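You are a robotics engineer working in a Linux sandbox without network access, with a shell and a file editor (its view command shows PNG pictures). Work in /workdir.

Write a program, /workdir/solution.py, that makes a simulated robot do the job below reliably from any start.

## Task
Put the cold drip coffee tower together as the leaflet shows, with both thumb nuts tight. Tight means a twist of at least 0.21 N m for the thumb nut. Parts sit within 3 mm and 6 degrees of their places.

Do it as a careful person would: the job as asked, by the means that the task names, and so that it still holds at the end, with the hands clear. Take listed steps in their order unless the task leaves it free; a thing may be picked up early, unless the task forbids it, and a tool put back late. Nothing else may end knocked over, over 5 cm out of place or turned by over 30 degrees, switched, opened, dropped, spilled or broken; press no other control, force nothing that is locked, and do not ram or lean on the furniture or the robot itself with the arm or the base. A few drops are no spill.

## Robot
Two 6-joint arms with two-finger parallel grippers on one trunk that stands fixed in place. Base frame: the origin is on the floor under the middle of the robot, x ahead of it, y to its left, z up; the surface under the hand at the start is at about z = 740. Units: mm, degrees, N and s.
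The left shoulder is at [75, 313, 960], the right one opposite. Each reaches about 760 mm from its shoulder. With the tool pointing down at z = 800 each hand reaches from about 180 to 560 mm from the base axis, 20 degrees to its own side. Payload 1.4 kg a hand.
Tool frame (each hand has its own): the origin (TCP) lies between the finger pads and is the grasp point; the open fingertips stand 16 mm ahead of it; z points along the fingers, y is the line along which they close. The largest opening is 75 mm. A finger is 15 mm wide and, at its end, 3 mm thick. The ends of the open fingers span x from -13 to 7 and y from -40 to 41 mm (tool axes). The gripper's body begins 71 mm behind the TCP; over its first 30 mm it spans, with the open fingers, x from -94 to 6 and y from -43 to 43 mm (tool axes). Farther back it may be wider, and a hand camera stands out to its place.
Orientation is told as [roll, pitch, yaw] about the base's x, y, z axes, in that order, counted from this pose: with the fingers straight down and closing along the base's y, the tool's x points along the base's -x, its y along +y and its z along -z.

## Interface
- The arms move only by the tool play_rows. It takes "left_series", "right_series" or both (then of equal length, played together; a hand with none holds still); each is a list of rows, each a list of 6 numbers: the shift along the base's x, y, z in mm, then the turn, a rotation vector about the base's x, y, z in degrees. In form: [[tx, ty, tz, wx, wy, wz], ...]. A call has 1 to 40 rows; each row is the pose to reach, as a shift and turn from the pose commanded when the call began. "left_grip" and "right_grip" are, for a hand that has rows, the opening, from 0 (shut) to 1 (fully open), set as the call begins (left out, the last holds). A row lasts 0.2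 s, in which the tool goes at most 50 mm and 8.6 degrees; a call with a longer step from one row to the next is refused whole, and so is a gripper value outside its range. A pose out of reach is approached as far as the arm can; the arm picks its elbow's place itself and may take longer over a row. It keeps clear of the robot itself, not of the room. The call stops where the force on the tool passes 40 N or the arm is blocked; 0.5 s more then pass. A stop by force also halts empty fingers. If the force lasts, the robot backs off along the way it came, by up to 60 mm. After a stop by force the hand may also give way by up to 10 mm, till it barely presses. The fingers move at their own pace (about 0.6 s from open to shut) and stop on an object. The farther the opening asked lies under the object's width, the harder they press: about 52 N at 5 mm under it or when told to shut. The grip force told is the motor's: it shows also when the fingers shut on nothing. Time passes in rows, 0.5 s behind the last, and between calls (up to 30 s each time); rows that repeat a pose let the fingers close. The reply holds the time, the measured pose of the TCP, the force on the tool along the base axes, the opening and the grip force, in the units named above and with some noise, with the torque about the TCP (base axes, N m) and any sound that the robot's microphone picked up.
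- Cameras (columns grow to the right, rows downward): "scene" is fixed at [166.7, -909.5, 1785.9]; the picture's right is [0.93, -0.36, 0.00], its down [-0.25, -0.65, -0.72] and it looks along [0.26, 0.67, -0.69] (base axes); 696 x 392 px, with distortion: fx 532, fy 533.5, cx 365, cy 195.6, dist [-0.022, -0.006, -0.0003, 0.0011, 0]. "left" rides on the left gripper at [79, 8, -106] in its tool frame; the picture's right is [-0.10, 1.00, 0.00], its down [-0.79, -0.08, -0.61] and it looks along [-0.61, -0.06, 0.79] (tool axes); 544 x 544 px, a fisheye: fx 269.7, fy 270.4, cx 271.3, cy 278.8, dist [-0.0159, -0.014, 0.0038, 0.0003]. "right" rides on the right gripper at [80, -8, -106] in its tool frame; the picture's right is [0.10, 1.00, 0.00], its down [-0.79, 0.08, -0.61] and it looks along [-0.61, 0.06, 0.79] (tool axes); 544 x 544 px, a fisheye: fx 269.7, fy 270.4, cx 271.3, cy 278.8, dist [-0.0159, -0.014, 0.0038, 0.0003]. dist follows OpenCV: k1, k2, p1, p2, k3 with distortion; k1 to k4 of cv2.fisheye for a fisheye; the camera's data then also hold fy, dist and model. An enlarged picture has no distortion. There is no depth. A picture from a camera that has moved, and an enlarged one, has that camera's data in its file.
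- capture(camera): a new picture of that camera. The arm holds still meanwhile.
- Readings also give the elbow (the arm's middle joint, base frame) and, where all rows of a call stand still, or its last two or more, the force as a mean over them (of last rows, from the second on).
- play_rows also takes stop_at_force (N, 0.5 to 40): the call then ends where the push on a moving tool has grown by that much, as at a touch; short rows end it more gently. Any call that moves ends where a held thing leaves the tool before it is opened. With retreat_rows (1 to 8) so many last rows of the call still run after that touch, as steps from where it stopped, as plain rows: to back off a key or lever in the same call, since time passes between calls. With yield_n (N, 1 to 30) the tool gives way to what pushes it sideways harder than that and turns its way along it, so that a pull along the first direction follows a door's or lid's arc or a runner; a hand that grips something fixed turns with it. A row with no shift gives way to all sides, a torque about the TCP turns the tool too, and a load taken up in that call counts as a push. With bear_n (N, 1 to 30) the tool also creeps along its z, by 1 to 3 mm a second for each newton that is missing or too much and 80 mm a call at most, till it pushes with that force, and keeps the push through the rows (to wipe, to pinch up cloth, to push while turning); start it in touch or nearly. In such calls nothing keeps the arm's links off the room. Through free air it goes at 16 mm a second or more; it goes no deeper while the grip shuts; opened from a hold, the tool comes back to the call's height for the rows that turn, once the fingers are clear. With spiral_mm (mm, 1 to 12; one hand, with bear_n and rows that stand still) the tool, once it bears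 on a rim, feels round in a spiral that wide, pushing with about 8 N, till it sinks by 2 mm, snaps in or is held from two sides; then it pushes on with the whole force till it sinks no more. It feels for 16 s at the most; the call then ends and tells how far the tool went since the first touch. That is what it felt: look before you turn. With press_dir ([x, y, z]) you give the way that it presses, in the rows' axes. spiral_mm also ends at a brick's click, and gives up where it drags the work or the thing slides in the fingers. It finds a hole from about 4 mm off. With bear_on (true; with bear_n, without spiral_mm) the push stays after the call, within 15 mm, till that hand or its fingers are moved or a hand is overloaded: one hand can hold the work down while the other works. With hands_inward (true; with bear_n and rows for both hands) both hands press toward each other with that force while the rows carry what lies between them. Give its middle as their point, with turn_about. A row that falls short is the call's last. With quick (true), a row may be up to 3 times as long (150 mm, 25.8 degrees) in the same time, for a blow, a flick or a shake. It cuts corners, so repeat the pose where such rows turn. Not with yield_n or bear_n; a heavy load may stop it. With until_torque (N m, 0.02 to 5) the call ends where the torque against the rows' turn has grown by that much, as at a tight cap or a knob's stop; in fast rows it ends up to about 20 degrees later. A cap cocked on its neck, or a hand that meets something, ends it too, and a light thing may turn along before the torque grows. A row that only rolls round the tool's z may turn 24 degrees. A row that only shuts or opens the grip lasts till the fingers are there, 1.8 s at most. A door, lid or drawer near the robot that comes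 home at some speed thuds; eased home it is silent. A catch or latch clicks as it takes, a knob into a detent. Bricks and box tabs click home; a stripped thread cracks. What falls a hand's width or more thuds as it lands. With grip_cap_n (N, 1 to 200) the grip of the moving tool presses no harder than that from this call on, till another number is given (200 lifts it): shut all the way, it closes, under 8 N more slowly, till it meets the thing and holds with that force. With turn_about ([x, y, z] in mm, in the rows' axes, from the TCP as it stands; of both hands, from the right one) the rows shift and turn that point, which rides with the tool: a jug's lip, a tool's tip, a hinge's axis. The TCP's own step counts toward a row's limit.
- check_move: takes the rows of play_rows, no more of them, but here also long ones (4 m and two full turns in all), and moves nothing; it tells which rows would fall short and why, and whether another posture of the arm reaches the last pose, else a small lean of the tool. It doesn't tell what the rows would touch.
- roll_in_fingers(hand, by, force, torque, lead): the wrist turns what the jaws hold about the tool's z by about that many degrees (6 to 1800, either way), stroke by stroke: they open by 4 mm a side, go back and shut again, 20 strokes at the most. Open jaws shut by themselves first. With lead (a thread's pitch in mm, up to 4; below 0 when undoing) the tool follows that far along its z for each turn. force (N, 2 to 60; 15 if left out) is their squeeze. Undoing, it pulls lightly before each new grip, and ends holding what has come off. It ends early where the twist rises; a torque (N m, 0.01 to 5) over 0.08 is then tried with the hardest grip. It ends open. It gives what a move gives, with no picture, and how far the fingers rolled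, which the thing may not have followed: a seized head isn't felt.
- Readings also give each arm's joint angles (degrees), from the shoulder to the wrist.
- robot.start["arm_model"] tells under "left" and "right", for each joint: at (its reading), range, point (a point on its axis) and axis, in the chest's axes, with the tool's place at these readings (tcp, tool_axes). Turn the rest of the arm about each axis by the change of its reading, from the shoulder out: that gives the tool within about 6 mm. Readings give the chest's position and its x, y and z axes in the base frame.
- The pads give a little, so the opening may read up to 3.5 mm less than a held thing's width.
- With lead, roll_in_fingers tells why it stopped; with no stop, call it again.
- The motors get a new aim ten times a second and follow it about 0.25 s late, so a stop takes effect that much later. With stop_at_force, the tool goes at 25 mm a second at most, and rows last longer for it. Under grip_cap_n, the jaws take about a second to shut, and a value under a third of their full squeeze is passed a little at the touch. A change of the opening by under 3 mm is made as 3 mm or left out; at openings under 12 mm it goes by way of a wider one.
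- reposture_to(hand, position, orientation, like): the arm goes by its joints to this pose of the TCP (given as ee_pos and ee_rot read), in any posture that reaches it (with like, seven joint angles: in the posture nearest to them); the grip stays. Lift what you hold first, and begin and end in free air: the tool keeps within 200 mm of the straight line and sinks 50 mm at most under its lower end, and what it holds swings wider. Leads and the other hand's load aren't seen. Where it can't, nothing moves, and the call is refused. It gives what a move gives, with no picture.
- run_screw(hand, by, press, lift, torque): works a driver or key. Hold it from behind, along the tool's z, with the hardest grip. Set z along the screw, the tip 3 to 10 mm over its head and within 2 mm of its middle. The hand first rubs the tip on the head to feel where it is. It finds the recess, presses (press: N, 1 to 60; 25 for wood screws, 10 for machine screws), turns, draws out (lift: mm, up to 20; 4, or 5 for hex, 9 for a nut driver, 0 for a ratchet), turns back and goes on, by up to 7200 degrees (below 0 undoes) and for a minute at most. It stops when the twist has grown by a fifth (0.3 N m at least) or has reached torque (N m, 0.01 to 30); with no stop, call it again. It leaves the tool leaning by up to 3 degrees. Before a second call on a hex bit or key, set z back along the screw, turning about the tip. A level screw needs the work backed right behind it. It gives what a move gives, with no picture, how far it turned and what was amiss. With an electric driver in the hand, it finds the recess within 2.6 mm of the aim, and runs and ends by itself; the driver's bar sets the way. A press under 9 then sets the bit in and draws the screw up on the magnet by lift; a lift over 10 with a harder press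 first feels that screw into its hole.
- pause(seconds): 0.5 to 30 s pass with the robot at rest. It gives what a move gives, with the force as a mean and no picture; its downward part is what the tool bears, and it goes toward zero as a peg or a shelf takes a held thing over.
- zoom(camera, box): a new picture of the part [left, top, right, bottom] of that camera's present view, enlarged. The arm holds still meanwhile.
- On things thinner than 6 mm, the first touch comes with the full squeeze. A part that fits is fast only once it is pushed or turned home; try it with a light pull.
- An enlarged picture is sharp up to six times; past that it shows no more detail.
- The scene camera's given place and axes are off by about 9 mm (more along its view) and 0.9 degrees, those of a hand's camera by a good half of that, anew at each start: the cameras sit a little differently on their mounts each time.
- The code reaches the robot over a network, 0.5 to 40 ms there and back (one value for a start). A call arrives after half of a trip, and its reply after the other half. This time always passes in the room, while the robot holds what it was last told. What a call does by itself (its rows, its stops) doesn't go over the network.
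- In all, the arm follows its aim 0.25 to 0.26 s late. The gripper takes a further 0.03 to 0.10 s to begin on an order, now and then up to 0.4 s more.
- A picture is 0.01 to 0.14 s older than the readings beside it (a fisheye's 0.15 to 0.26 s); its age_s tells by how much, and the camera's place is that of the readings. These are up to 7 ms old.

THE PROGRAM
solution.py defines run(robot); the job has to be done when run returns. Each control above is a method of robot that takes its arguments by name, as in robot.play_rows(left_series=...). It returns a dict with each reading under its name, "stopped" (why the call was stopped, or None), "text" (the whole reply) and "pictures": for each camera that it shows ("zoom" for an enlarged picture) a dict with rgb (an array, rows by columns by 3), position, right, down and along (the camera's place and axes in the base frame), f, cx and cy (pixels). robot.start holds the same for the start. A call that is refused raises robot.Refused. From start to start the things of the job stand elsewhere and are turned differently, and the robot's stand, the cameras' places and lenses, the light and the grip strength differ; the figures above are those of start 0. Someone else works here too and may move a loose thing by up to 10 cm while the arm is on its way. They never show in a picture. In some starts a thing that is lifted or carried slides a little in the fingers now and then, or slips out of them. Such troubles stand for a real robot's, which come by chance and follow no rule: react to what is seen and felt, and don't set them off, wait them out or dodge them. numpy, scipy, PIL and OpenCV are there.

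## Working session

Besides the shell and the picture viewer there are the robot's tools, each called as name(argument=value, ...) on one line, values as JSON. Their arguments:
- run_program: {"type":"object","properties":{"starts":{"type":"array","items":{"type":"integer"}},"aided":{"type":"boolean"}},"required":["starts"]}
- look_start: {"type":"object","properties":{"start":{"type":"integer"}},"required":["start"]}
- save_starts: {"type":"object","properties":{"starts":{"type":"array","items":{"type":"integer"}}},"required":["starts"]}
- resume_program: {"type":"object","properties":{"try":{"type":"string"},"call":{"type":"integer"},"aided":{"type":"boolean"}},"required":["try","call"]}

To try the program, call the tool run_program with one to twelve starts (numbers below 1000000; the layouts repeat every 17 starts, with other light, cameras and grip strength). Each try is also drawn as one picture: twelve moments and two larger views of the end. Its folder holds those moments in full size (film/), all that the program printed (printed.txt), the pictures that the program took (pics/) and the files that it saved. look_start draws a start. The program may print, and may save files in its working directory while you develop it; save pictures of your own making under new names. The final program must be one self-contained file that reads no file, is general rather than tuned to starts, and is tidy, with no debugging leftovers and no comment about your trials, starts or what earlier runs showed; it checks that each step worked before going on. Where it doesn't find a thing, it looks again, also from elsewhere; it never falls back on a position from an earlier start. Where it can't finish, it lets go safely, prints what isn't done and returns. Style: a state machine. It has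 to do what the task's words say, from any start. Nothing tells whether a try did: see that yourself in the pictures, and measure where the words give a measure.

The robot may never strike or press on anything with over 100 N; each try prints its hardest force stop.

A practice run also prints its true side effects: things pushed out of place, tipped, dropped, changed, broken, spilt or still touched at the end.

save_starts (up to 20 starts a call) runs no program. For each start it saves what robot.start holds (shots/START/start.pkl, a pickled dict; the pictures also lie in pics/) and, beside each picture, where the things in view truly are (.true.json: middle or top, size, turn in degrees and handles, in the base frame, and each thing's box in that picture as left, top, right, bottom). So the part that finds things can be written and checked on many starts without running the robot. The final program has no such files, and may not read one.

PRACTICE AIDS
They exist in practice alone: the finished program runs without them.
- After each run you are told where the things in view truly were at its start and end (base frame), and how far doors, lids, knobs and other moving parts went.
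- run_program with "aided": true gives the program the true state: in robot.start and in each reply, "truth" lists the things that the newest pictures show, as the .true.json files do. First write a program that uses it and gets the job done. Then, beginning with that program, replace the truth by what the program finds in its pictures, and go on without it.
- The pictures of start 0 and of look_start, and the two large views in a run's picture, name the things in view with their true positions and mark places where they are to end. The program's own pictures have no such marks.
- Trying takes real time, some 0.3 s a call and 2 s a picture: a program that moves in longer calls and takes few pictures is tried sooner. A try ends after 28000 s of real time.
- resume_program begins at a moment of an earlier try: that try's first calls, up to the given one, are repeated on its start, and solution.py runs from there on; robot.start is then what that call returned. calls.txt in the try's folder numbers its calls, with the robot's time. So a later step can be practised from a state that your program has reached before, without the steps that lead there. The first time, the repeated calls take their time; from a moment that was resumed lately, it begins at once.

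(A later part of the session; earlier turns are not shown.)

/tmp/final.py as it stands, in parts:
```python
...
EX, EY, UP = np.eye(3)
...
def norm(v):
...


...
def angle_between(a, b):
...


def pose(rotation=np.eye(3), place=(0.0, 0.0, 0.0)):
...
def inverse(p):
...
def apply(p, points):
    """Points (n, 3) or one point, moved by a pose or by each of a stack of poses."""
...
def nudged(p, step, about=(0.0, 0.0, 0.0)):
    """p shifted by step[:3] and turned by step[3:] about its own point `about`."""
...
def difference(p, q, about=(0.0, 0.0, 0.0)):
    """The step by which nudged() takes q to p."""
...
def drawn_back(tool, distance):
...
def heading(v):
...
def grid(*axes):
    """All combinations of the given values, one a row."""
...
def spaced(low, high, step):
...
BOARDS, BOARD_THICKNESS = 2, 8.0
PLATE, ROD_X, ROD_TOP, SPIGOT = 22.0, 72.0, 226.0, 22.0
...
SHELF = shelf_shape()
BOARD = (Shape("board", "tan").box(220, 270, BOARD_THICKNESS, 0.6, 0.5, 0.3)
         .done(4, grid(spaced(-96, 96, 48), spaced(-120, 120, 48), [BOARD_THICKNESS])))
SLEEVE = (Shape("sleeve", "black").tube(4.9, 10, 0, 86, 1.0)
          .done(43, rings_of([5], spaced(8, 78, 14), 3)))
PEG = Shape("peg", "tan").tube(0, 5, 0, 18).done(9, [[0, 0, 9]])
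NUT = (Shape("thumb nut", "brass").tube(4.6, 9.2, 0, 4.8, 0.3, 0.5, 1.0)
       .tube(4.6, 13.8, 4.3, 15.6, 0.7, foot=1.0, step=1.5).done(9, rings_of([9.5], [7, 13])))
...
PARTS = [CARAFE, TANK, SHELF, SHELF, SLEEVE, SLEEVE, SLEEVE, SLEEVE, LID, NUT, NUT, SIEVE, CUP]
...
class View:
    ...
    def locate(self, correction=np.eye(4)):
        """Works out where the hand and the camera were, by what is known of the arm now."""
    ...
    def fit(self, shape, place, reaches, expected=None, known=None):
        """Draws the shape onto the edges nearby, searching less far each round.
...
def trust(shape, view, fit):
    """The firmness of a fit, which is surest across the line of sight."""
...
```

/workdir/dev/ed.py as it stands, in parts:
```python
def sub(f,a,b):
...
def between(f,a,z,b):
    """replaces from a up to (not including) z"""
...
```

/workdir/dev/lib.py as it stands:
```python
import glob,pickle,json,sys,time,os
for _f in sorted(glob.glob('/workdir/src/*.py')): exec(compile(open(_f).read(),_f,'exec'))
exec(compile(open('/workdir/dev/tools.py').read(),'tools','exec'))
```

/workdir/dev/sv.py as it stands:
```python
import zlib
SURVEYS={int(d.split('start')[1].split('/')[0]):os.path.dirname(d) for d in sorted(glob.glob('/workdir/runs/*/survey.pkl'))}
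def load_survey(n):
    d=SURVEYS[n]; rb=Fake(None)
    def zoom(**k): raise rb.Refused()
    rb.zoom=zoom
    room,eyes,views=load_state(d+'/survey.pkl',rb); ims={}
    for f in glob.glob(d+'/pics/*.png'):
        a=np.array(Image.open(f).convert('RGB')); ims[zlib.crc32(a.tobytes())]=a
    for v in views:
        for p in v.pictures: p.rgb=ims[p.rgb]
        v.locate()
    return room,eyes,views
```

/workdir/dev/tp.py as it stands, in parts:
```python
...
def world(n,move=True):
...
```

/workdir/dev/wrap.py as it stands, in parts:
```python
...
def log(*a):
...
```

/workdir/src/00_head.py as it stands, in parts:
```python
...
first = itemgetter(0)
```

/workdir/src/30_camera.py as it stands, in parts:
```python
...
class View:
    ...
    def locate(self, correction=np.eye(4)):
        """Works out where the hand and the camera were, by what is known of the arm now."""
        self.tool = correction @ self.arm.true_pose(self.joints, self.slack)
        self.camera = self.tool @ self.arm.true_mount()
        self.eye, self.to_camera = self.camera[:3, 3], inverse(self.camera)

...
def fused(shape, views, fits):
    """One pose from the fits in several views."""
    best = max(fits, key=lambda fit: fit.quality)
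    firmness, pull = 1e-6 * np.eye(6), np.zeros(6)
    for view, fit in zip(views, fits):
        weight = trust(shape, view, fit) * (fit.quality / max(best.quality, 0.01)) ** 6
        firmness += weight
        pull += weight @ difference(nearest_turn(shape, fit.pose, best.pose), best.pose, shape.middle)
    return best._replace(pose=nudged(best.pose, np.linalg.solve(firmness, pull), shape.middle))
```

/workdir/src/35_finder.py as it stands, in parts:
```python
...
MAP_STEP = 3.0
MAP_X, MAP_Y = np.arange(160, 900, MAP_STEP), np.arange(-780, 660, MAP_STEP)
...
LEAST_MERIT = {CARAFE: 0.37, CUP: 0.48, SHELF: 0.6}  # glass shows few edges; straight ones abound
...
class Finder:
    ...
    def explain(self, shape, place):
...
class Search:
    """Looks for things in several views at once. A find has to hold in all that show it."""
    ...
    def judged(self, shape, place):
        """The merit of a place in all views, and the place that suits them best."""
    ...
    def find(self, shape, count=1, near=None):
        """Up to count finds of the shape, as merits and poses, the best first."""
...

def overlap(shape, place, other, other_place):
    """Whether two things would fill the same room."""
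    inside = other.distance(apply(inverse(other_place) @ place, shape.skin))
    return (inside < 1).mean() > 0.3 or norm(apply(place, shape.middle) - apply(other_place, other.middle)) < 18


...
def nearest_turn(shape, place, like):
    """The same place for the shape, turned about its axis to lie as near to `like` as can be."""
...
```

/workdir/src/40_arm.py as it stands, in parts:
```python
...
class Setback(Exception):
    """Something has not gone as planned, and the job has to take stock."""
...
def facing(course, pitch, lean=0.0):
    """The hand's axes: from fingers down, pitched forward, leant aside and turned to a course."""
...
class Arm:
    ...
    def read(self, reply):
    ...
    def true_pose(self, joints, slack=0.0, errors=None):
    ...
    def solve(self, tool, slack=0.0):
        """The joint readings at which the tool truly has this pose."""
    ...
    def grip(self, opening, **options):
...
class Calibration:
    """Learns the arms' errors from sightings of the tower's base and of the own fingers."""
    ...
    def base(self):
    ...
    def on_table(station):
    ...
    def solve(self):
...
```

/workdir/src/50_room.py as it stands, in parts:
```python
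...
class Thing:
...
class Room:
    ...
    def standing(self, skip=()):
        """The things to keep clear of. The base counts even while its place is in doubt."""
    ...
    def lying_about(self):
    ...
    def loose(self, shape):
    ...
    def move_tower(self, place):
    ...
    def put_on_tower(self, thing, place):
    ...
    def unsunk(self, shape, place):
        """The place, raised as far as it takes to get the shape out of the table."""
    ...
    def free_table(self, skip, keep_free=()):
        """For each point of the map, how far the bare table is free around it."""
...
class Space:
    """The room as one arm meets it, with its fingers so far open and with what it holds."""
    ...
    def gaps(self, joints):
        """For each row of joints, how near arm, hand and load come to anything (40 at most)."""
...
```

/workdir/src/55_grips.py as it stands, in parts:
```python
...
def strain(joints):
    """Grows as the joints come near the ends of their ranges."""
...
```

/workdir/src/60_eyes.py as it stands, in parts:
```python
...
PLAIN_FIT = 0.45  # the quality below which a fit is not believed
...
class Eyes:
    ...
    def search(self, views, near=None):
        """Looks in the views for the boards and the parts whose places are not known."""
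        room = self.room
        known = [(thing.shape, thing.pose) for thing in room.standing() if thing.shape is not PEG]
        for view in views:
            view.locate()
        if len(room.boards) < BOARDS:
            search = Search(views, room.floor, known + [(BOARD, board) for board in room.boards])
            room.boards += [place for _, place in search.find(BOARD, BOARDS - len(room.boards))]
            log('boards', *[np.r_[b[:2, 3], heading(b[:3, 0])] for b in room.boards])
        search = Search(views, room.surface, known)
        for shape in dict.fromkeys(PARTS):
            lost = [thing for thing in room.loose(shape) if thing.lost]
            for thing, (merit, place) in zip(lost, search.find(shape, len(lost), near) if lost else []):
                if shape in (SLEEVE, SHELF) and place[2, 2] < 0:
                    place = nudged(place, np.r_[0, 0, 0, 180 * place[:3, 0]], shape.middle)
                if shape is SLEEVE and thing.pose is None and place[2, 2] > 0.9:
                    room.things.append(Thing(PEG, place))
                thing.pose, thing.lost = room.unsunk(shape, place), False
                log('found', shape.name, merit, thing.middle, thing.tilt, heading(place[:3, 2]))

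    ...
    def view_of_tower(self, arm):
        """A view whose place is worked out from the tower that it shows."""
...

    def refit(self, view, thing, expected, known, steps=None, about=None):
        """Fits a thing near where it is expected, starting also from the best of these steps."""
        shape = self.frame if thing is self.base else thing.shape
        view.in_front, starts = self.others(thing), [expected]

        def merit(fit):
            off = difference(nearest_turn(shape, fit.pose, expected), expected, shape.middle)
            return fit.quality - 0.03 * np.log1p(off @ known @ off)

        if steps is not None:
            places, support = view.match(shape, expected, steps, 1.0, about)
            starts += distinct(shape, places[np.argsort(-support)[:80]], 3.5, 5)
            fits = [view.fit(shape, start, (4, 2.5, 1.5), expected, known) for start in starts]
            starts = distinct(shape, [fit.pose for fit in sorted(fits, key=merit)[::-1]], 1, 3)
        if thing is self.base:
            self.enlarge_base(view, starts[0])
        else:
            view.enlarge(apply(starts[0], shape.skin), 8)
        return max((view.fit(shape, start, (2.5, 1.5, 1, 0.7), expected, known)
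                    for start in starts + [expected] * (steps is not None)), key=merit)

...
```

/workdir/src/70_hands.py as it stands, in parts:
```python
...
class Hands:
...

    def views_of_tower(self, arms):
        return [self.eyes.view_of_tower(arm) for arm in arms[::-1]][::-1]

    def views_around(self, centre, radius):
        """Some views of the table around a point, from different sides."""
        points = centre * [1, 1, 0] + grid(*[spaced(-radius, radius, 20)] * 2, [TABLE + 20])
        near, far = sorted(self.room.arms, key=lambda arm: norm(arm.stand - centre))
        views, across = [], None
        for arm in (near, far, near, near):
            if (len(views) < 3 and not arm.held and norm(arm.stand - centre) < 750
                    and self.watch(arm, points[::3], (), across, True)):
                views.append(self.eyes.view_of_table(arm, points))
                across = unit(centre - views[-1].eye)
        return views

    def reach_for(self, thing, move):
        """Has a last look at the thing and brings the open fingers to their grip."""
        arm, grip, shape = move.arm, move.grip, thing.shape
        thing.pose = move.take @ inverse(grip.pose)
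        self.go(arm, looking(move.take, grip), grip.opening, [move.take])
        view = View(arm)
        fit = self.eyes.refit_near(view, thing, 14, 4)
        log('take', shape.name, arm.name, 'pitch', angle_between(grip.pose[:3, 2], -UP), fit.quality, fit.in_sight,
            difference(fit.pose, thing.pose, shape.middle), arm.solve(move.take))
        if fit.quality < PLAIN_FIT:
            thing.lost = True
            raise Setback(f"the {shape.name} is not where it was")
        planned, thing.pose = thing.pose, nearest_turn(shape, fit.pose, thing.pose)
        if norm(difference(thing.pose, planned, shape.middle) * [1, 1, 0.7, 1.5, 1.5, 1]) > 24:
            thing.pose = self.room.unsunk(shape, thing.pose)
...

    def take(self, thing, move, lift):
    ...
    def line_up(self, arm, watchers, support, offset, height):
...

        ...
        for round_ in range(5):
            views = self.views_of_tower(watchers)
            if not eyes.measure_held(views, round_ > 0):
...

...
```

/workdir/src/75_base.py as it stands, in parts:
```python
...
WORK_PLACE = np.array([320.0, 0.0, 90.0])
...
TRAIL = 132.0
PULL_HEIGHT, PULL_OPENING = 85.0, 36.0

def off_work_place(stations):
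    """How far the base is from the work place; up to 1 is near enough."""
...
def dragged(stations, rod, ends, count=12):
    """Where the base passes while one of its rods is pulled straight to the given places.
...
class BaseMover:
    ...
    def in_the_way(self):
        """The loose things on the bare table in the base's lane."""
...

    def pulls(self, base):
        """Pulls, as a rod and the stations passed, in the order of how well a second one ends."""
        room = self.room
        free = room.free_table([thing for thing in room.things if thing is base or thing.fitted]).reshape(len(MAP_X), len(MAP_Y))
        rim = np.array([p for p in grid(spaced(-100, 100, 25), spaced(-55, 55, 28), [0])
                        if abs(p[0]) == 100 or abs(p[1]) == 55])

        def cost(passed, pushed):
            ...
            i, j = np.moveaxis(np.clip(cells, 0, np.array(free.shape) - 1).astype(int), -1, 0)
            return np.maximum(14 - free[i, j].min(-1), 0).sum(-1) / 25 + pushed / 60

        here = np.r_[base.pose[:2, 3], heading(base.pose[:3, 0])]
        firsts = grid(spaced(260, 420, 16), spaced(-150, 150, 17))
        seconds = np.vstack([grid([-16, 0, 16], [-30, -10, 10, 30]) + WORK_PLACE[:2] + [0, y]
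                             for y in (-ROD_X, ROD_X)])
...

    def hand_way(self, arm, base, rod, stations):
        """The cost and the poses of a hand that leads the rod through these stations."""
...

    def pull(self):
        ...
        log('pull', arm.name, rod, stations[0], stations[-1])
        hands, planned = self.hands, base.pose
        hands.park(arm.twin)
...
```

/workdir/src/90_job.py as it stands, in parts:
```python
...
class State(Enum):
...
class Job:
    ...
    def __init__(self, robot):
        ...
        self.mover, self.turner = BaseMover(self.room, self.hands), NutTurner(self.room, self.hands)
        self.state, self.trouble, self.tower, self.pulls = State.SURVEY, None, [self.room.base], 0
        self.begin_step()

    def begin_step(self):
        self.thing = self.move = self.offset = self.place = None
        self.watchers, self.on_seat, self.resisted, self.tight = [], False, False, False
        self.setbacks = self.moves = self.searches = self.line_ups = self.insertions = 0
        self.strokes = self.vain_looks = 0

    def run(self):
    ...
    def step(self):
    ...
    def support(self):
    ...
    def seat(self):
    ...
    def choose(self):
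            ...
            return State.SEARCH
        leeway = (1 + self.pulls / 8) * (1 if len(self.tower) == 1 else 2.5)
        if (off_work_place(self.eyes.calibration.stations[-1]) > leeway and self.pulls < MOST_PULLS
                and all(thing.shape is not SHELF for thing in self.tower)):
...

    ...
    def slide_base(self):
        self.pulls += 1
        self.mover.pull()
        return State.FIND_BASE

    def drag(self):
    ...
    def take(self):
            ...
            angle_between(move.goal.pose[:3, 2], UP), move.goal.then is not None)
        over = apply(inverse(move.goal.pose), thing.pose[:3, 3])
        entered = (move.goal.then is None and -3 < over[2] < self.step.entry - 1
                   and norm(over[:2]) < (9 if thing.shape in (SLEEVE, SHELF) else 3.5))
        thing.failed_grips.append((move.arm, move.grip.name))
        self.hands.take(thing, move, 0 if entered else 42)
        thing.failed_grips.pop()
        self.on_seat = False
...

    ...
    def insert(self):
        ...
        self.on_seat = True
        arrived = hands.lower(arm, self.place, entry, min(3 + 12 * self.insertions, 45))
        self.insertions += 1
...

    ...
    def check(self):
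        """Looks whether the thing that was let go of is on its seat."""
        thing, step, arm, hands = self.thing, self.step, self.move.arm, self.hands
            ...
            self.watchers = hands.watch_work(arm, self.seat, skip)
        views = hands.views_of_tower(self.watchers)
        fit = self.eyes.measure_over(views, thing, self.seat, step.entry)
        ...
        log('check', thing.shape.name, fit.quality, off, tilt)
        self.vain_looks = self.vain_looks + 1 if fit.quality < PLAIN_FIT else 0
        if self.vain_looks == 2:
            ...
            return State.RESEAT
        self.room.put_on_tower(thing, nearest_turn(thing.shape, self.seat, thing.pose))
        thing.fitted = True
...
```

View /workdir/dev/m.png

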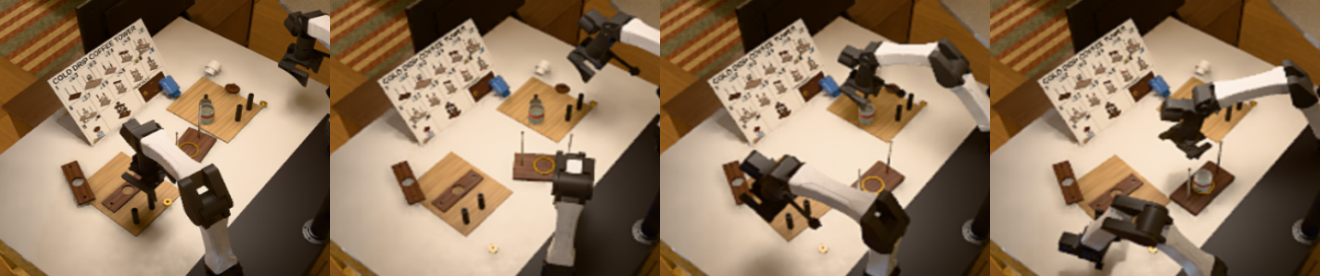

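```bash
cd /workdir && cat dev/tp.py | cut -c1-220; grep -n "def free_table" -A22 src/50_room.py | cut -d- -f2-; sed -n 1,53p src/50_room.py; cat dev/ed.py
```

```text
# tp.py: offline planner tests.  tower | layouts | far
exec(open('dev/lib.py').read())
def world(n,move=True):
    st=pickle.load(open(f'/workdir/shots/{n%17}/start.pkl','rb')); job=Job(Fake(st)); room=job.room; rng=np.random.default_rng(n)
    for t in truth_of(n):
        if 'board' in t['name']: room.boards.append(true_pose(t)[1])
    for t in truth_of(n):
        if t['name'] in NAMES:
            SS,p=true_pose(t)
            if t.get('tilt',0)>2:
                p=shift(t['centre'])@spin(t['yaw'] if SS is SHELF else rng.uniform(0,360))@spin(t['tilt'],EY)@shift(0,0,-SS.height/2)
                sk=apply(p,SS.skin); p=raised(p,(room.floor(sk,0)-sk[:,2]).max())
            th=[x for x in room.loose(SS) if x.lost][0]; th.pose,th.lost=p,False
    if move: room.base.pose=shift(320,0,740)@spin(90)
    return job
def fit_on(job,th,goal):
    th.pose=goal.pose; th.lost=False; th.fitted=True; th.in_tower=inverse(job.room.base.pose)@th.pose; job.tower.append(th)
def show(m): return 'NONE' if m is None else f'{m.cost:.0f}'+('' if m.goal.then is None else f'>{angle_between(m.goal.pose[:3,2],UP):.0f}')
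if __name__=='__main__' and sys.argv[1]=='tower':
    for a in range(0,181,45):
        for yaw in (50,90,130):
            job=world(1); c=circle(8)[a//45]*100; job.room.base.pose=shift(320+c[0],c[1],740)@spin(yaw); out=[]
            for t in job.room.things[1:]: t.lost=True
            for step in STEPS:
                th=job.room.loose(step.shape)[0]; g=job.goals()[0]; h=job.planner.holds(th,g)
                best=min(h.items(),key=lambda kv:kv[1][0],default=None)
                out.append(step.shape.name[-5:]+(':--' if best is None else f':{best[1][0]:.0f}'))
                if step.shape is NUT:
                    s=job.turner.stroke(g.arms[0],g.pose[:3,3]); out[-1]+=f'({3*len(s)}@{angle_between(s[0,:3,2],-UP) if len(s) else 0:.0f})'
                fit_on(job,th,g)
            print(c[:2].round(),yaw,*out,flush=True)
if __name__=='__main__' and sys.argv[1]=='far':
    for x,y,yaw in [(720,312,100),(745,312,100),(782,312,100),(800,330,20),(810,300,90),(770,420,60),(740,200,80)]:
        job=world(1); th=max(job.room.loose(SHELF),key=lambda t:t.middle[0]); th.pose=shift(x,y,740)@spin(yaw)
        m=job.planner.straight(th,[Goal(job.room.base.pose@shift(0,0,206),42)]); d=job.planner.drag(th)
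        print(x,y,yaw,show(m),m and m.grip.name,d and (round(d.cost),d.grip.name,d.goal.pose[:3,3]))
def play(job):
    """plans a whole job offline; gives the list of moves"""
    out=[]; job.eyes.calibration.stations=[np.array([320,0,90.])]; job.room.base.lost=False; job.misses_something=lambda:False
    for t in job.room.things[1:]:
        if t.shape is SLEEVE and not t.lost: job.room.things.append(Thing(PEG,t.pose))
    while len(job.tower)<=len(STEPS):
        job.setbacks=2; job.searches=9
        s=job.choose()
        if s is State.GIVE_UP:
            out.append(f'**{job.step.shape.name}:{job.trouble}**'); fit_on(job,job.room.loose(job.step.shape)[0],job.goals()[0]); job.begin_step(); continue
        m=job.move
        if s is State.DRAG: out.append('drag'); job.thing.pose=m.goal.pose
        elif m.goal.then is not None: out.append(job.thing.shape.name[-5:]+':'+show(m)); job.thing.pose=m.goal.then
        else:
            if m.cost>14: out.append(job.thing.shape.name[-5:]+':'+show(m))
            fit_on(job,job.thing,m.goal); job.begin_step()
    return out
if __name__=='__main__' and sys.argv[1]=='layouts':
    for n in map(int,sys.argv[2:]):
        t=time.time(); print(n,*play(world(n)),f'{time.time()-t:.0f}s',flush=True)
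88:    def free_table(self, skip, keep_free=()):
        """For each point of the map, how far the bare table is free around it."""
        free = (self.floor(MAP, 0) == TABLE).reshape(len(MAP_X), len(MAP_Y)).astype(np.uint8)
        outlines = [apply(thing.pose, thing.shape.skin) for thing in self.standing(skip)]
        for outline in outlines + list(keep_free):
            cells = (outline[:, 1::-1] - [MAP_Y[0], MAP_X[0]]) / MAP_STEP
            cv2.fillConvexPoly(free, cv2.convexHull(cells.round().astype(np.int32)), 0)
        outside, inside = (cv2.distanceTransform(m, cv2.DIST_L2, 3) for m in (free, 1 - free))
        return (outside - inside).ravel() * MAP_STEP

    def tip_height(self, tool, grip):
        """How far the fingertips stay above the table and the boards while they shut."""
        half = max(grip.opening, grip.width) / 2 + 3
        tips = apply(tool, grid([-5, 6], spaced(-half, half, 12), [FINGER_TIP]))
        return (tips[:, 2] - self.floor(tips)).min()


def bones(joints, stand):
    """The ends of the arm's links, and of the motor that stands out in front of the wrist."""
    points, axes = links(joints, stand)
    return [*zip(points, points[1:]), (points[3], points[3] - 70 * axes[..., 0])]


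# ----------------------------------------------------------------------------------------------
# What stands where, and ways for the arms that keep clear of it.
# ----------------------------------------------------------------------------------------------

LINK_RADIUS, BETWEEN_ARMS = 42.0, 22.0
STAND_FRONT, STAND_TOP, STAND_BOTTOM = 152.0, 892.0, 825.0
BACK_OF_TABLE = 690.0  # the leaflet stands behind this, leaning back


class Thing:
    def __init__(self, shape, place=None):
        self.shape, self.pose = shape, place
        self.lost, self.fitted = place is None, False
        self.in_hand = self.in_tower = self.grip = None
        self.failed_grips = []

    @property
    def middle(self):
        return apply(self.pose, self.shape.middle)

    @property
    def tilt(self):
        return angle_between(self.pose[:3, 2], UP)


def segment_distance(points, start, end):
    """From each of the points to each of the segments: an array of segments by points."""
    way, length = unit(end - start), norm(end - start)[:, None]
    along = way @ points.T - dot(way, start)[:, None]
    square = dot(points, points) - 2 * start @ points.T + dot(start, start)[:, None]
    past = along - np.clip(along, 0, length)
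    return np.sqrt(np.maximum(square - along ** 2 + past ** 2, 0))


class Room:
    def __init__(self, arms):
        self.arms, self.base, self.boards = arms, Thing(BASE), []
        self.things = [self.base] + [Thing(shape) for shape in PARTS]
        self.random = np.random.default_rng(0)
        arms[0].twin, arms[1].twin = arms[::-1]

    def standing(self, skip=()):
        """The things to keep clear of. The base counts even while its place is in doubt."""
        return [thing for thing in self.things if thing.in_hand is None and thing not in skip
                and thing.pose is not None and (thing is self.base or not thing.lost)]

    def lying_about(self):
        return [thing for thing in self.standing([self.base])
                if not thing.fitted and thing.shape is not PEG]

    def loose(self, shape):
        return [thing for thing in self.things if thing.shape is shape and not thing.fitted]

def sub(f,a,b):
    import glob
    f=glob.glob(f'/workdir/src/{f}*')[0] if not f.endswith('.py') else '/workdir/'+f
    s=open(f).read(); assert s.count(a)==1,(f,a,s.count(a)); open(f,'w').write(s.replace(a,b))
def between(f,a,z,b):
    """replaces from a up to (not including) z"""
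    import glob
    f=glob.glob(f'/workdir/src/{f}*')[0]; s=open(f).read(); assert s.count(a)==1,(f,a,s.count(a))
    i=s.index(a); j=s.index(z,i+1) if z else len(s); open(f,'w').write(s[:i]+b+s[j:])
```

```bash
cd /workdir && export OMP_NUM_THREADS=1 OPENBLAS_NUM_THREADS=1; cp -r src src_044; cat > dev/tb.py <<'E'
# tb.py: planned pulls of the base for all layouts, with least clearance
sys_argv=__import__('sys').argv; sys_argv[1:]=['none']
exec(open('dev/tp.py').read())
rim=np.array([p for p in grid(spaced(-100,100,5),spaced(-55,55,5),[0]) if abs(p[0])==100 or abs(p[1])==55])
for n in range(17):
    t0=time.time(); job=world(n,False); room=job.room; out=[]
    for t in job.mover.in_the_way(): t.lost=True
    free=room.free_table([room.base]).reshape(len(MAP_X),len(MAP_Y))
    for k in range(7):
        st=np.r_[room.base.pose[:2,3],heading(room.base.pose[:3,0])]
        if off_work_place(st)<=1+k/8: break
        for rod,stations in job.mover.pulls(room.base)[:40]:
            if any(job.mover.hand_way(a,room.base,rod,stations)[1] is not None for a in room.arms): break
        else: out.append('NONE'); break
        c=((apply(Calibration.on_table(stations),rim)[...,:2]-[MAP_X[0],MAP_Y[0]])/MAP_STEP).round().astype(int)
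        out.append(f'{stations[-1].round()}:{free[c[...,0],c[...,1]].min():.0f}'); room.move_tower(Calibration.on_table(stations[-1]))
    print(n,*out,f'{time.time()-t0:.0f}s',flush=True)
E
python3 dev/tb.py | sed 's/  */ /g; s/\. / /g; s/\.\]/]/g'
```

```text
0 [344 100 136]:43 [323 5 91]:56 0s
1 [354 113 -31]:17 [324 5 -90]:37 0s
2 [348 105 -39]:15 [323 5 -89]:29 0s
3 [ 356 -100 -153]:17 [319 -22 -94]:3 0s
4 [363 138 -10]:14 [322 5 -89]:3 0s
5 [370 -63 31]:10 [309 -22 91]:3 0s
6 [355 115 -29]:26 [324 5 -90]:52 0s
7 [346 -86 41]:33 [321 -5 88]:33 0s
8 [ 331 -164 -11]:17 [297 -2 -73]:4 [286 -12 -85]:4 [291 -5 -91]:11 [284 -5 -84]:11 [291 -5 -91]:11 1s
9 [ 351 -108 -145]:12 [324 -5 -90]:12 0s
10 [334 49 -69]:34 [321 5 -88]:172 0s
11 [ 371 -82 -151]:14 [325 -5 -90]:20 0s
12 [336 -93 52]:40 [321 -5 88]:52 0s
13 [373 -69 25]:17 [321 -5 88]:3 0s
14 [339 35 115]:54 [321 5 93]:85 0s
15 [352 110 -34]:16 [324 5 -90]:16 0s
16 [364 55 -39]:10 [322 5 -89]:6 0s
```

```bash
cd /workdir && export OMP_NUM_THREADS=1 OPENBLAS_NUM_THREADS=1; python3 - <<'E'
exec(open('/workdir/dev/ed.py').read())
sub('75',"""np.maximum(14 - free[i, j].min(-1), 0).sum(-1) / 25 + pushed / 60""","""(np.maximum(20 - free[i, j].min(-1), 0) ** 2).sum(-1) / 150 + pushed / 60""")
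sub('75',"""        free = room.free_table([thing for thing in room.things if thing is base or thing.fitted]).reshape(len(MAP_X), len(MAP_Y))
""","""        tower = [thing for thing in room.things if thing is base or thing.fitted]
        free = room.free_table(tower).reshape(len(MAP_X), len(MAP_Y))
""")
sub('75',"grid([-16, 0, 16], [-30, -10, 10, 30])","grid([-32, -16, 0, 16], [-30, -10, 10, 30])")
sub('75',"firsts = grid(spaced(260, 420, 16), spaced(-150, 150, 17))","firsts = grid(spaced(260, 420, 10), spaced(-150, 150, 12))")
E
python3 dev/tb.py | sed 's/  */ /g; s/\. / /g; s/\.\]/]/g'; grep -h "pull " runs/0[34]*_start{8,42,59}/log.txt | cut -c1-100
```

```text
0 [344 91 139]:43 [320 -6 90]:58 0s
1 [343 115 -29]:17 [319 -6 -89]:40 0s
2 [ 347 -106 38]:17 [320 -6 90]:25 0s
3 [ 355 -95 -154]:20 [312 -30 -96]:11 [314 -42 -93]:11 [319 -42 -89]:17 [320 -42 -90]:17 [320 -42 -90]:20 [320 -42 -90]:20 2s
4 [361 138 -10]:14 [319 6 -89]:6 0s
5 [363 -67 30]:13 [308 -18 88]:3 0s
6 [344 117 -27]:26 [319 -6 -89]:51 0s
7 [344 -90 42]:32 [320 6 90]:32 0s
8 [ 396 -123 -39]:17 [290 -43 -82]:11 [288 -6 -84]:14 [285 -6 -86]:14 [285 -6 -86]:17 [285 -6 -86]:17 [285 -6 -86]:17 2s
9 [ 351 -99 -147]:19 [320 6 -90]:19 0s
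10 [335 58 -70]:34 [320 6 -90]:169 0s
11 [ 374 -70 -153]:23 [320 -6 -90]:23 0s
12 [345 -82 51]:40 [321 -6 91]:52 1s
13 [385 -58 26]:20 [321 -6 91]:3 0s
14 [339 48 114]:54 [320 6 90]:81 0s
15 [350 110 -34]:18 [320 6 -90]:18 0s
16 [367 46 -38]:14 [313 6 -92]:11 0s
[159 140s] pull right 1 2.46 [ 489.7 -161.5   89.1] [352.5  26.7 128.1]
[198 186s] pull right 1 2.53 [368.5  32.5 154. ] [345.7  68.7 138.2]
[236 225s] pull right -1 3.27 [352.9  52.9 143.3] [319.4 -11.5  93.7]
[117 29s] pull left 1 [ 491.6 -166.    89.6] [ 330.6 -164.4  168.5]
[153 106s] pull left -1 [ 324.2 -106.2 -160.2] [ 284.7 -140.1  172.1]
[189 148s] pull left 1 [ 283.2 -145.6 -179.2] [301.3  11.9  97.4]
[223 192s] pull left 1 [296.5 -28.5 108.8] [310.6  -5.3  92.1]
[117 35s] pull left 1 [ 492.6 -166.    89.7] [ 346.  -166.9  166.5]
[153 117s] pull left -1 [ 344.6 -115.7 -172.8] [ 285.8 -134.   167.2]
[189 160s] pull left -1 [ 278.2 -145.9 -178.5] [ 284.  -148.6  178.9]
[225 201s] pull left -1 [ 278.5 -143.7 -177.5] [ 284.  -148.   178.4]
[261 243s] pull left -1 [ 279.9 -143.7 -178. ] [ 284.  -147.7  178.2]
[297 285s] pull left -1 [ 280.  -142.6 -177.1] [ 284.  -147.6  178.1]
[333 327s] pull left 1 [ 282.5 -141.1 -177. ] [302.7  12.1  98.6]
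```

```bash
cd /workdir && export OMP_NUM_THREADS=1 OPENBLAS_NUM_THREADS=1; python3 - <<'E'
exec(open('/workdir/dev/ed.py').read())
sub('75',"""    def pulls(self, base):
        \"\"\"Pulls, as a rod and the stations passed, in the order of how well a second one ends.\"\"\"
        room = self.room
""","""    def plans(self):
        \"\"\"Plans of one or two pulls that are worth while, the best first.

        A pull is a rod and the stations that the base passes.
        \"\"\"
        room, base = self.room, self.room.base
""")
between('75',"        firsts = grid(","    def hand_way","""        firsts = grid(spaced(260, 420, 10), spaced(-156, 156, 12))
        seconds = firsts[(abs(abs(firsts) - [WORK_PLACE[0] - 10, ROD_X]) < [35, 40]).all(1)]
        found = []
        for rod in (1, -1):
            for passed, pushed in zip(*dragged(here, rod, firsts)):
                pull, spent = (rod, np.vstack([here, passed])), cost(passed, pushed) + PULL_COST
                then, pushed = dragged(passed[-1], -rod, seconds)
                rest = cost(then, pushed) + PULL_COST + off_work_place(then[:, -1])
                second = -rod, np.vstack([passed[-1], then[rest.argmin()]])
                found += [(spent + off_work_place(passed[-1]), [pull]), (spent + rest.min(), [pull, second])]
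        return [plan for total, plan in sorted(found, key=first) if total < off_work_place(here)]

""")
between('75',"    def hand_way","        hands, planned =","""    def hand_way(self, rod, stations):
        \"\"\"The arm and the poses of a hand that leads the rod through these stations, or None.\"\"\"
        places, here = Calibration.on_table(stations), self.room.base.pose
        points, best, way = apply(places, [ROD_X * rod, 0, PULL_HEIGHT]), np.inf, None
        for arm, (at_start, at_end) in product(self.room.arms, grid(*[[0, -20, 20, -40, 40]] * 2)):
            course = heading(points - arm.stand) + np.linspace(at_start, at_end, len(points))
            tools = drawn_back(pose(facing(course, 70), points), 3)
            joints = arm.solve(np.vstack([drawn_back(tools[[0, -1]], 26), tools[::2]]))
            cost = least = strain(joints).max()
            for row, place in zip(joints, np.vstack([places[[0, -1]], places[::2]])):
                if cost < best:
                    self.room.move_tower(place)
                    gap = Space(self.room, arm, PULL_OPENING, alone=True).gaps(row[None])[0]
                    cost = max(cost, least + 12 / min(gap, 10) if gap > 4 else np.inf)
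            if cost < best:
                best, way = cost, (arm, tools)
        self.room.move_tower(here)
        return way

    def next_pull(self):
        return next((plan[0] for plan in self.plans()[:200]
                     if all(self.hand_way(*pull) for pull in plan)), None)

    def pull(self, rod, stations):
        base, (arm, tools) = self.room.base, self.hand_way(rod, stations)
        log('pull', arm.name, rod, stations[0], stations[-1])
""")
sub('75',"PULL_HEIGHT, PULL_OPENING = 85.0, 36.0","PULL_HEIGHT, PULL_OPENING, PULL_COST = 85.0, 36.0, 0.6")
sub('90',"""        self.pulls += 1
        self.mover.pull()
        return State.FIND_BASE
""","""        pull = self.mover.next_pull()
        if pull is None:
            self.leeway = off_work_place(self.eyes.calibration.stations[-1]) + 0.2
            return State.CHOOSE
        self.pulls, self.leeway = self.pulls + 1, self.leeway + 0.12
        self.mover.pull(*pull)
        return State.FIND_BASE
""")
sub('90',"""        leeway = (1 + self.pulls / 8) * (1 if len(self.tower) == 1 else 2.5)
""","""        leeway = self.leeway + (0 if len(self.tower) == 1 else 1.8)
""")
sub('90',"""        self.state, self.trouble, self.tower, self.pulls = State.SURVEY, None, [self.room.base], 0
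""","""        self.state, self.trouble, self.tower = State.SURVEY, None, [self.room.base]
        self.pulls, self.leeway = 0, 1.0
""")
E
cat src/00_head.py; python3 - <<'E'
s=open('/workdir/dev/tb.py').read()
a=s.index("        for rod,stations in job.mover.pulls"); b=s.index("        c=((apply")
s=s[:a]+"        p=job.mover.next_pull()\n        if p is None: out.append(f'stay {off_work_place(st):.1f}'); break\n        rod,stations=p\n"+s[b:]
open('/workdir/dev/tb.py','w').write(s)
E
grep -q "import product\|, product" src/00_head.py || sed -i 's/^from functools import \(.*\)$/from functools import \1\nfrom itertools import product/' src/00_head.py; python3 dev/tb.py | sed 's/  */ /g; s/\. / /g; s/\.\]/]/g'
```

```text
"""Puts the cold drip coffee tower together as its leaflet shows."""
from collections import namedtuple
from copy import copy
from enum import Enum, auto
from functools import lru_cache
from itertools import combinations
from operator import itemgetter

import cv2
import numpy as np
from scipy.spatial import ConvexHull
from scipy.spatial.transform import Rotation

cv2.setNumThreads(1)
first = itemgetter(0)
0 [ 350 -103 -146]:19 [320 0 -90]:19 2s
1 [353 108 -30]:20 [320 -0 -90]:40 2s
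2 [ 348 -101 36]:17 [320 0 90]:28 2s
3 [ 363 -98 -152]:20 [316 -36 -93]:14 stay 1.7 2s
4 [361 142 -11]:14 [319 12 -89]:9 2s
5 [362 -71 30]:14 [308 -24 88]:7 stay 1.3 2s
6 [354 110 -28]:26 [320 -0 -90]:53 2s
7 [ 341 -105 45]:25 [320 0 90]:28 2s
8 [ 387 -116 -37]:14 [288 -49 -80]:16 [286 0 -85]:16 stay 1.9 3s
9 [ 350 -104 -146]:16 [320 0 -90]:16 2s
10 [336 41 -69]:34 [320 -0 -90]:174 2s
11 [ 365 -77 -154]:20 [318 0 -91]:17 2s
12 [348 -66 48]:40 [320 0 90]:58 2s
13 [384 -63 27]:20 [321 -12 91]:7 2s
14 [341 31 116]:54 [320 -0 90]:84 2s
15 [351 106 -32]:21 [320 -0 -90]:18 2s
16 [360 44 -34]:17 [309 -0 -89]:10 2s
```

```bash
cd /workdir && export OMP_NUM_THREADS=1 OPENBLAS_NUM_THREADS=1; python3 - <<'E'
exec(open('/workdir/dev/ed.py').read())
sub('00',"from itertools import product\nfrom itertools import combinations\n","from itertools import combinations, product\n")
# 1 views follow the tower
between('70',"    def views_of_tower(self, arms):","    def views_around","")
sub('70',"views = self.views_of_tower(watchers)","views = eyes.views_of_tower(watchers)")
sub('90',"views = hands.views_of_tower(self.watchers)","views = self.eyes.views_of_tower(self.watchers)")
sub('60',"    def refit(self, view, thing,","""    def views_of_tower(self, arms):
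        \"\"\"A view by each arm. All are placed by the tower as the first arm sees it.\"\"\"
        sights = [(self.view_of_tower(arm), self.base.pose) for arm in arms[::-1]][::-1]
        for view, tower in sights:
            view.locate(self.base.pose @ inverse(tower) @ view.correction)
        return [view for view, _ in sights]

    def refit(self, view, thing,""")
sub('30',"""        self.tool = correction @ self.arm.true_pose(self.joints, self.slack)
""","""        self.correction, self.tool = correction, correction @ self.arm.true_pose(self.joints, self.slack)
""")
# 2 outliers
sub('30',"""        weight = trust(shape, view, fit) * (fit.quality / max(best.quality, 0.01)) ** 6
        firmness += weight
        pull += weight @ difference(nearest_turn(shape, fit.pose, best.pose), best.pose, shape.middle)
""","""        off = difference(nearest_turn(shape, fit.pose, best.pose), best.pose, shape.middle)
        if norm(off[:3]) < 40:
            weight = trust(shape, view, fit) * (fit.quality / max(best.quality, 0.01)) ** 6
            firmness, pull = firmness + weight, pull + weight @ off
""")
sub('30','''"""One pose from the fits in several views."""''','''"""One pose from the fits in several views, leaving out those far from the best."""''')
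# 3 check
between('90',"        self.vain_looks = self.vain_looks + 1 if","        self.room.put_on_tower(thing, nearest_turn","""        seen, play = fit.quality > PLAIN_FIT, 1.8 if thing.shape is SLEEVE else 1.0
        seated = thing.shape is NUT or max(off[2] / 2.3, tilt / 4, norm(off[:2]) / 4.5) < play
        self.in_doubt = not (seen and seated) and not self.in_doubt
        if self.in_doubt:
            self.watchers = []
            return State.CHECK
        if not seen:
            thing.lost, thing.in_tower, self.on_seat = True, None, False
            raise Setback(f"the {thing.shape.name} is not to be seen on the tower")
        self.room.put_on_tower(thing, fit.pose)
        if not seated:
            return State.RESEAT
        if thing.shape is NUT and not self.tight:
            self.place = arm.tool @ inverse(views[0].tool) @ self.seat
            if self.resisted and off[2] > 2:
                self.turner.alarm = min(self.turner.alarm + 0.03, 0.22)
            return State.TIGHTEN_NUT if self.resisted and off[2] <= 2 else State.RUN_NUT_DOWN
""")
sub('90','''"""Looks whether the thing that was let go of is on its seat."""''','''"""Looks whether the thing that was let go of is on its seat; if it seems not, looks again."""''')
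sub('90',"""        self.watchers, self.on_seat, self.resisted, self.tight = [], False, False, False
        self.setbacks = self.moves = self.searches = self.line_ups = self.insertions = 0
        self.strokes = self.vain_looks = 0
""","""        self.on_seat = self.in_doubt = self.resisted = self.tight = False
        self.setbacks = self.moves = self.searches = self.line_ups = self.insertions = self.strokes = 0
        self.watchers = []
""")
# 4 lift off the tower
sub('90',"""        thing.failed_grips.append((move.arm, move.grip.name))
        self.hands.take(thing, move, 0 if entered else 42)
""","""        lift = 42 if thing.in_tower is None else max(self.step.entry + 15 - over[2], 20)
        thing.failed_grips.append((move.arm, move.grip.name))
        self.hands.take(thing, move, 0 if entered else lift)
""")
sub('90',"min(3 + 12 * self.insertions, 45)","min(3 + 8 * self.insertions, 27)")
E
cat src/80_nuts.py; grep -n "def slide" -A28 src/40_arm.py | cut -d- -f2-
```

```text
# ----------------------------------------------------------------------------------------------
# Screwing on the thumb nuts. The hand leans so far that its wrist stands over the rod.
# ----------------------------------------------------------------------------------------------

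NUT_OPENING = 44.0
TIGHT = 0.31  # N m to turn a nut up to, beyond what the arm reads while it turns empty


def about_rod(seat, angles):
    """The turns about the upright line through the seat."""
    return shift(seat) @ spin(angles) @ shift(-seat)


def some_of(stroke):
    return list(stroke[::len(stroke) // 4 + 1]) + list(stroke[-1:])


class NutTurner:
    def __init__(self, room, hands):
        self.room, self.hands = room, hands
        self.alarm = 0.1

    @staticmethod
    def stroke_from(arm, tool, seat):
        """The poses of the longest clockwise stroke that the joints allow, this one among them."""
        tools = about_rod(seat, np.arange(180, -180, -3)) @ tool
        joints = arm.solve(np.stack([tools, raised(tools, 25)]))
        good = (joint_room(joints) > [[4], [2]]).all(0) & (np.abs(joints[0, :, 5]) < 80)
        middle = np.where(good, np.abs(joints[0, :, 5]), np.inf).argmin()
        tools, good = (np.roll(a, len(good) // 2 - middle, 0) for a in (tools, good))
        runs = np.cumsum(~good)
        return tools[good & (runs == runs[len(good) // 2])]

    def start(self, arm, place):
        """Sets the held nut on the rod and turns it in. Tells whether it withstands a light pull."""
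        hands, carry = self.hands, arm.lag
        self.alarm, hands.eyes.pushed = 0.1, 1.0
        tools = self.stroke_from(arm, hands.tool_for(arm, raised(place, -2)), place[:3, 3])
        if len(tools) < 12:
            raise Setback("the thumb nut has turned too far in the fingers")
        for height in (11, 8, 4, -2):
            arm.slide(hands.tool_for(arm, raised(place, height)), 0.2,
                      lag=np.r_[arm.lag[:2], carry[2], arm.lag[3:]])
            log('  nut down', height, hands.height_over(arm, place), arm.lag - carry, arm.force)
        tools = tools[norm(difference(tools, arm.tool)).argmin():]
        for part in np.array_split(tools, min(4, len(tools))):
            arm.follow(arm.solve(part), 0.4, lag=carry)
            log('first', len(tools) * 3, hands.height_over(arm, place), arm.lag - carry, arm.force, arm.moment * 100)
            if abs(arm.lag[5] - carry[5]) > 4:
                break
        before = arm.tool
        arm.slide(before, 0.2, lag=carry + pushing(-12))
        risen = difference(arm.tool, before)[2]
        log('pulled', risen, arm.force)
        if risen < 4:
            arm.slide(before, 0.2, lag=pushing(0))
            hands.forget_held(arm)
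            arm.grip(NUT_OPENING)
        return risen < 4

    def stroke(self, arm, seat):
        """The poses of a stroke with the fingers around the nut."""
        strokes = [self.stroke_from(arm, drawn_back(pose(facing(0, pitch), seat + UP * 11.5), 10), seat)
                   for pitch in (15, 25, 35, 45)]
        return max(strokes, key=lambda stroke: min(len(stroke), 40))

    @staticmethod
    def turn_open(arm, tools, at, **options):
        now = norm(difference(tools, arm.tool)).argmin()
        arm.follow(arm.solve(tools[np.linspace(now, at, abs(now - at) + 1).astype(int)]), **options)

    def grip_anew(self, arm, tools, at, force):
        """Turns the open hand to a pose of the stroke and shuts it there."""
        self.turn_open(arm, tools, at, lag=pushing(0))
        arm.settle(tools[at], 1.2, 2)
        arm.grip(0, grip_cap_n=force)
        log('  gripped', arm.opening, difference(arm.tool, tools[at]), arm.moment * 100)
        if abs(arm.opening - 27) > 4:
            raise Setback("the fingers have missed the thumb nut")

    @staticmethod
    def let_go(arm):
        arm.slide(arm.tool, 0.3, lag=pushing(0))
        arm.grip(NUT_OPENING)

    def run_down(self, arm, seat):
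        """Gives the nut one stroke. Tells whether it ran free to the end."""
        tools = self.stroke(arm, seat)
        self.grip_anew(arm, tools, 0, 14)
        free = arm.follow(arm.solve(tools), 0.6, until_torque=self.alarm)
        log('stroke', free, 3 * norm(difference(tools, arm.tool)).argmin(), arm.lag, arm.moment * 100)
        self.let_go(arm)
        return free

    def tighten(self, arm, seat):
        """Turns the nut on in small steps. Tells whether it has become tight."""
        tools, idle, twists = self.stroke(arm, seat), [], []
        start = max(len(tools) // 2 - 6, 0)
        self.turn_open(arm, tools, start, lag=pushing(0))
        for _ in range(12):
            idle.append(self.turn_a_little(arm))
        self.grip_anew(arm, tools, start, 200)
        while len(twists) < 45 and not (len(twists) > 2 and np.mean(twists[-3:]) > TIGHT):
            twists.append(self.turn_a_little(arm) - np.median(idle[3:]))
        log('tightened', (np.array(idle) * 100).round().astype(int), (np.array(twists) * 100).round().astype(int), arm.lag)
        self.let_go(arm)
        self.hands.eyes.pushed = 3.0
        return np.mean(twists[-3:]) > TIGHT - 0.05

    @staticmethod
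    def turn_a_little(arm):
        """Gives the twist that the arm reads then, its own friction included."""
        arm.play(np.array([nudged(arm.aim, [0, 0, 0, 0, 0, -1.2], [0, 0, 10])] * 2))
        return arm.moment[2]
206:    def slide(self, goal, pace=0.5, **options):
        return self.follow(self.line(goal), pace, **options)

    def settle(self, goal, tolerance, tries=4):
        """Goes to a pose and makes up for what the soft joints leave of the way; height counts less.

        Where it meets something, it stays without pressing. The lag is counted anew from there.
        """
        free = self.lag
        for tried in range(tries):
            if norm(difference(goal, self.tool) * [1, 1, 0.3, 1, 1, 1]) < tolerance * max(tried / 2.5, 1):
                break
            self.slide(goal, 0.35)
            if norm((self.lag - free)[:3]) > TOUCHING_LAG:
                log('touching', self.lag - free, difference(goal, self.tool))
                self.slide(raised(self.tool, 1), 0.35, lag=free)
                break
        self.aim = self.reading

    def grip(self, opening, **options):
        self.play(np.array([self.aim] * 2), opening, **options)


class Calibration:
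    """Learns the arms' errors from sightings of the tower's base and of the own fingers."""

    def __init__(self, arms):
        self.arms, self.sightings, self.stations, self.ties = arms, [], [], []
```

```bash
cd /workdir && export OMP_NUM_THREADS=1 OPENBLAS_NUM_THREADS=1; python3 - <<'E'
exec(open('/workdir/dev/ed.py').read())
between('90',"        over = apply(inverse(move.goal.pose), thing.pose[:3, 3])","        thing.failed_grips.append","""        depth = self.support.pose[2, 3] + self.step.z + self.step.entry - thing.pose[2, 3]
        aside = norm((thing.pose - move.goal.pose)[:2, 3])
        entered = (move.goal.then is None and 1 < depth < self.step.entry + 6
                   and aside < (9 if thing.shape in (SLEEVE, SHELF) else 3.5))
        lift = 42 if thing.in_tower is None else max(depth + 15, 20)
""")
# 6 twins
between('60',"        known = [(thing.shape, thing.pose) for thing in room.standing() if","    @staticmethod\n    def base_by_colour","""        shapes = [shape for shape in dict.fromkeys(PARTS) if any(thing.lost for thing in room.loose(shape))]
        twins = [thing for thing in room.lying_about() if thing.shape in shapes
                 and (near is None or norm(thing.middle - near[0]) < near[1] + 120)]
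        known = [(thing.shape, thing.pose) for thing in room.standing(twins) if thing.shape is not PEG]
        for view in views:
            view.locate()
        if len(room.boards) < BOARDS:
            search = Search(views, room.floor, known + [(BOARD, board) for board in room.boards])
            room.boards += [place for _, place in search.find(BOARD, BOARDS - len(room.boards))]
            log('boards', *[np.r_[b[:2, 3], heading(b[:3, 0])] for b in room.boards])
        search = Search(views, room.surface, known)
        for shape in shapes:
            things = [thing for thing in room.loose(shape) if thing.lost or thing in twins]
            for merit, place in search.find(shape, len(things), near):
                thing = self.owner(things, apply(place, shape.middle))
                if thing:
                    things.remove(thing)
                    log('found' if thing.lost else 'again', shape.name, merit, apply(place, shape.middle), angle_between(place[:3, 2], UP))
                    self.note_find(thing, place)

    @staticmethod
    def owner(things, middle):
        \"\"\"Which of these like things a find is: one that is known to be about there, else a lost one.\"\"\"
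        def distance(thing):
            return 1e4 if thing.pose is None else norm(thing.middle - middle)

        return min((thing for thing in things if thing.lost or distance(thing) < 35),
                   key=distance, default=None)

    def note_find(self, thing, place):
        shape = thing.shape
        if shape in (SLEEVE, SHELF) and place[2, 2] < 0:
            place = nudged(place, np.r_[0, 0, 0, 180 * place[:3, 0]], shape.middle)
        if shape is SLEEVE and thing.pose is None and place[2, 2] > 0.9:
            self.room.things.append(Thing(PEG, place))
        thing.pose, thing.lost = self.room.unsunk(shape, place), False

""")
sub('60','''"""Looks in the views for the boards and the parts whose places are not known."""''','''"""Looks in the views for the boards and the parts whose places are not known.

        Their twins are looked for again as well, so that none is taken for another.
        """''')
between('35',"        found = []\n        for merit, place in sorted((self.judged","def overlap","""        found, open_ = [], [self.judged(shape, place) for place in places]
        while len(found) < count:
            open_ = [(merit, place) for merit, place in open_ if merit > LEAST_MERIT.get(shape, 0.45)
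                     and not any(overlap(shape, place, *other) for other in self.finders[0].known)]
            if not open_:
                break
            found.append(max(open_, key=first))
            best = found[-1][1]
            for finder in self.finders:
                finder.explain(shape, best)
            open_ = [min((merit, place), self.judged(shape, place), key=first)
                     if len(found) < count and 18 < norm(difference(place, best, shape.middle)[:3]) < 50
                     else (merit, place) for merit, place in open_]
        return found


""")
# 7 last look
sub('70',"""        if fit.quality < PLAIN_FIT:
            thing.lost = True
            raise Setback(f"the {shape.name} is not where it was")
""","""        moved = norm(apply(fit.pose, shape.middle) - thing.middle)
        if fit.quality < PLAIN_FIT + moved / 120 / max(len(thing.failed_grips), 1):
            thing.lost = True
            raise Setback(f"the {shape.name} is not where it was")
""")
E
cat dev/lib.py | head -30 | cut -c1-200; ls data | wc -l; cat dev/ts.py | cut -c1-200
```

```text
import glob,pickle,json,sys,time,os
for _f in sorted(glob.glob('/workdir/src/*.py')): exec(compile(open(_f).read(),_f,'exec'))
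exec(compile(open('/workdir/dev/tools.py').read(),'tools','exec'))
49
# ts.py starts...: survey finder against the truth; pictures of the failures in dev/m<first>.png
exec(open('dev/lib.py').read()); exec(open('dev/sv.py').read())
ORDER=[(CARAFE,1),(TANK,1),(SHELF,2),(SLEEVE,4),(LID,1),(NUT,2),(SIEVE,1),(CUP,1)]; ONLY=os.environ.get('ONLY'); ims=[]
for n in map(int,sys.argv[1:]):
    t0=time.time(); room,eyes,views=load_survey(n); views=[v for i,v in enumerate(views) if i%4]
    T=truth_of(n); tb=[t for t in T if t['name']=='dripper base'][0]; cb=np.r_[tb['centre'][:2],740]
    G=shift(eyes.base.pose[:3,3])@spin(wrapped(heading(eyes.base.pose[:3,0])-tb['yaw'],180))@shift(-cb)
    known=[(BASE,eyes.base.pose)]; cache=f'/tmp/known{n}.pkl'
    if ONLY: room.boards,old=load_state(cache,None); known+=[k for k in old if k[0].name.split()[-1] not in ONLY]
    else: room.boards=[p for m,p in Search(views,room.floor,known).find(BOARD,2)]
    se=Search(views,room.floor,known); out=f'{n} b{len(room.boards)}'; allf=[]
    for S,c in ORDER:
        if ONLY and S.name.split()[-1] not in ONLY: continue
        r=se.find(S,c); ts=[t for t in T if NAMES.get(t['name']) is S]; out+=f' |{S.name.split()[-1][:4]}'+' MISS'*(c-len(r))
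        for m,p in r:
            mid=apply(p,UP*S.height/2); t=min(ts,key=lambda t:norm(apply(G,t['centre'])-mid)); e=norm(apply(G,t['centre'])-mid); ti=angle_between(p[:3,2],UP); dt=abs((min(ti,180-ti) if S in(SLEEVE,SHE
            bad=e>9 or dt>7; out+=f' {m*100:.0f}'+(f'(!{e:.0f}mm,{ti:.0f}/{t.get("tilt",0)})' if bad else '')
            if not bad: allf.append((S,p))
            if bad:
                for v in sorted(views,key=lambda v:norm(v.eye-mid))[:2]: v.in_front=[]; ims.append(label(crop(v,S,p,160),f'{n} {S.name} {m:.2f}'))
    if not ONLY: save_state((room.boards,allf),cache)
    print(out,f'{time.time()-t0:.0f}s',flush=True)
if ims: sheet(ims[:32],8,f'/workdir/dev/m{sys.argv[1]}.png')
```

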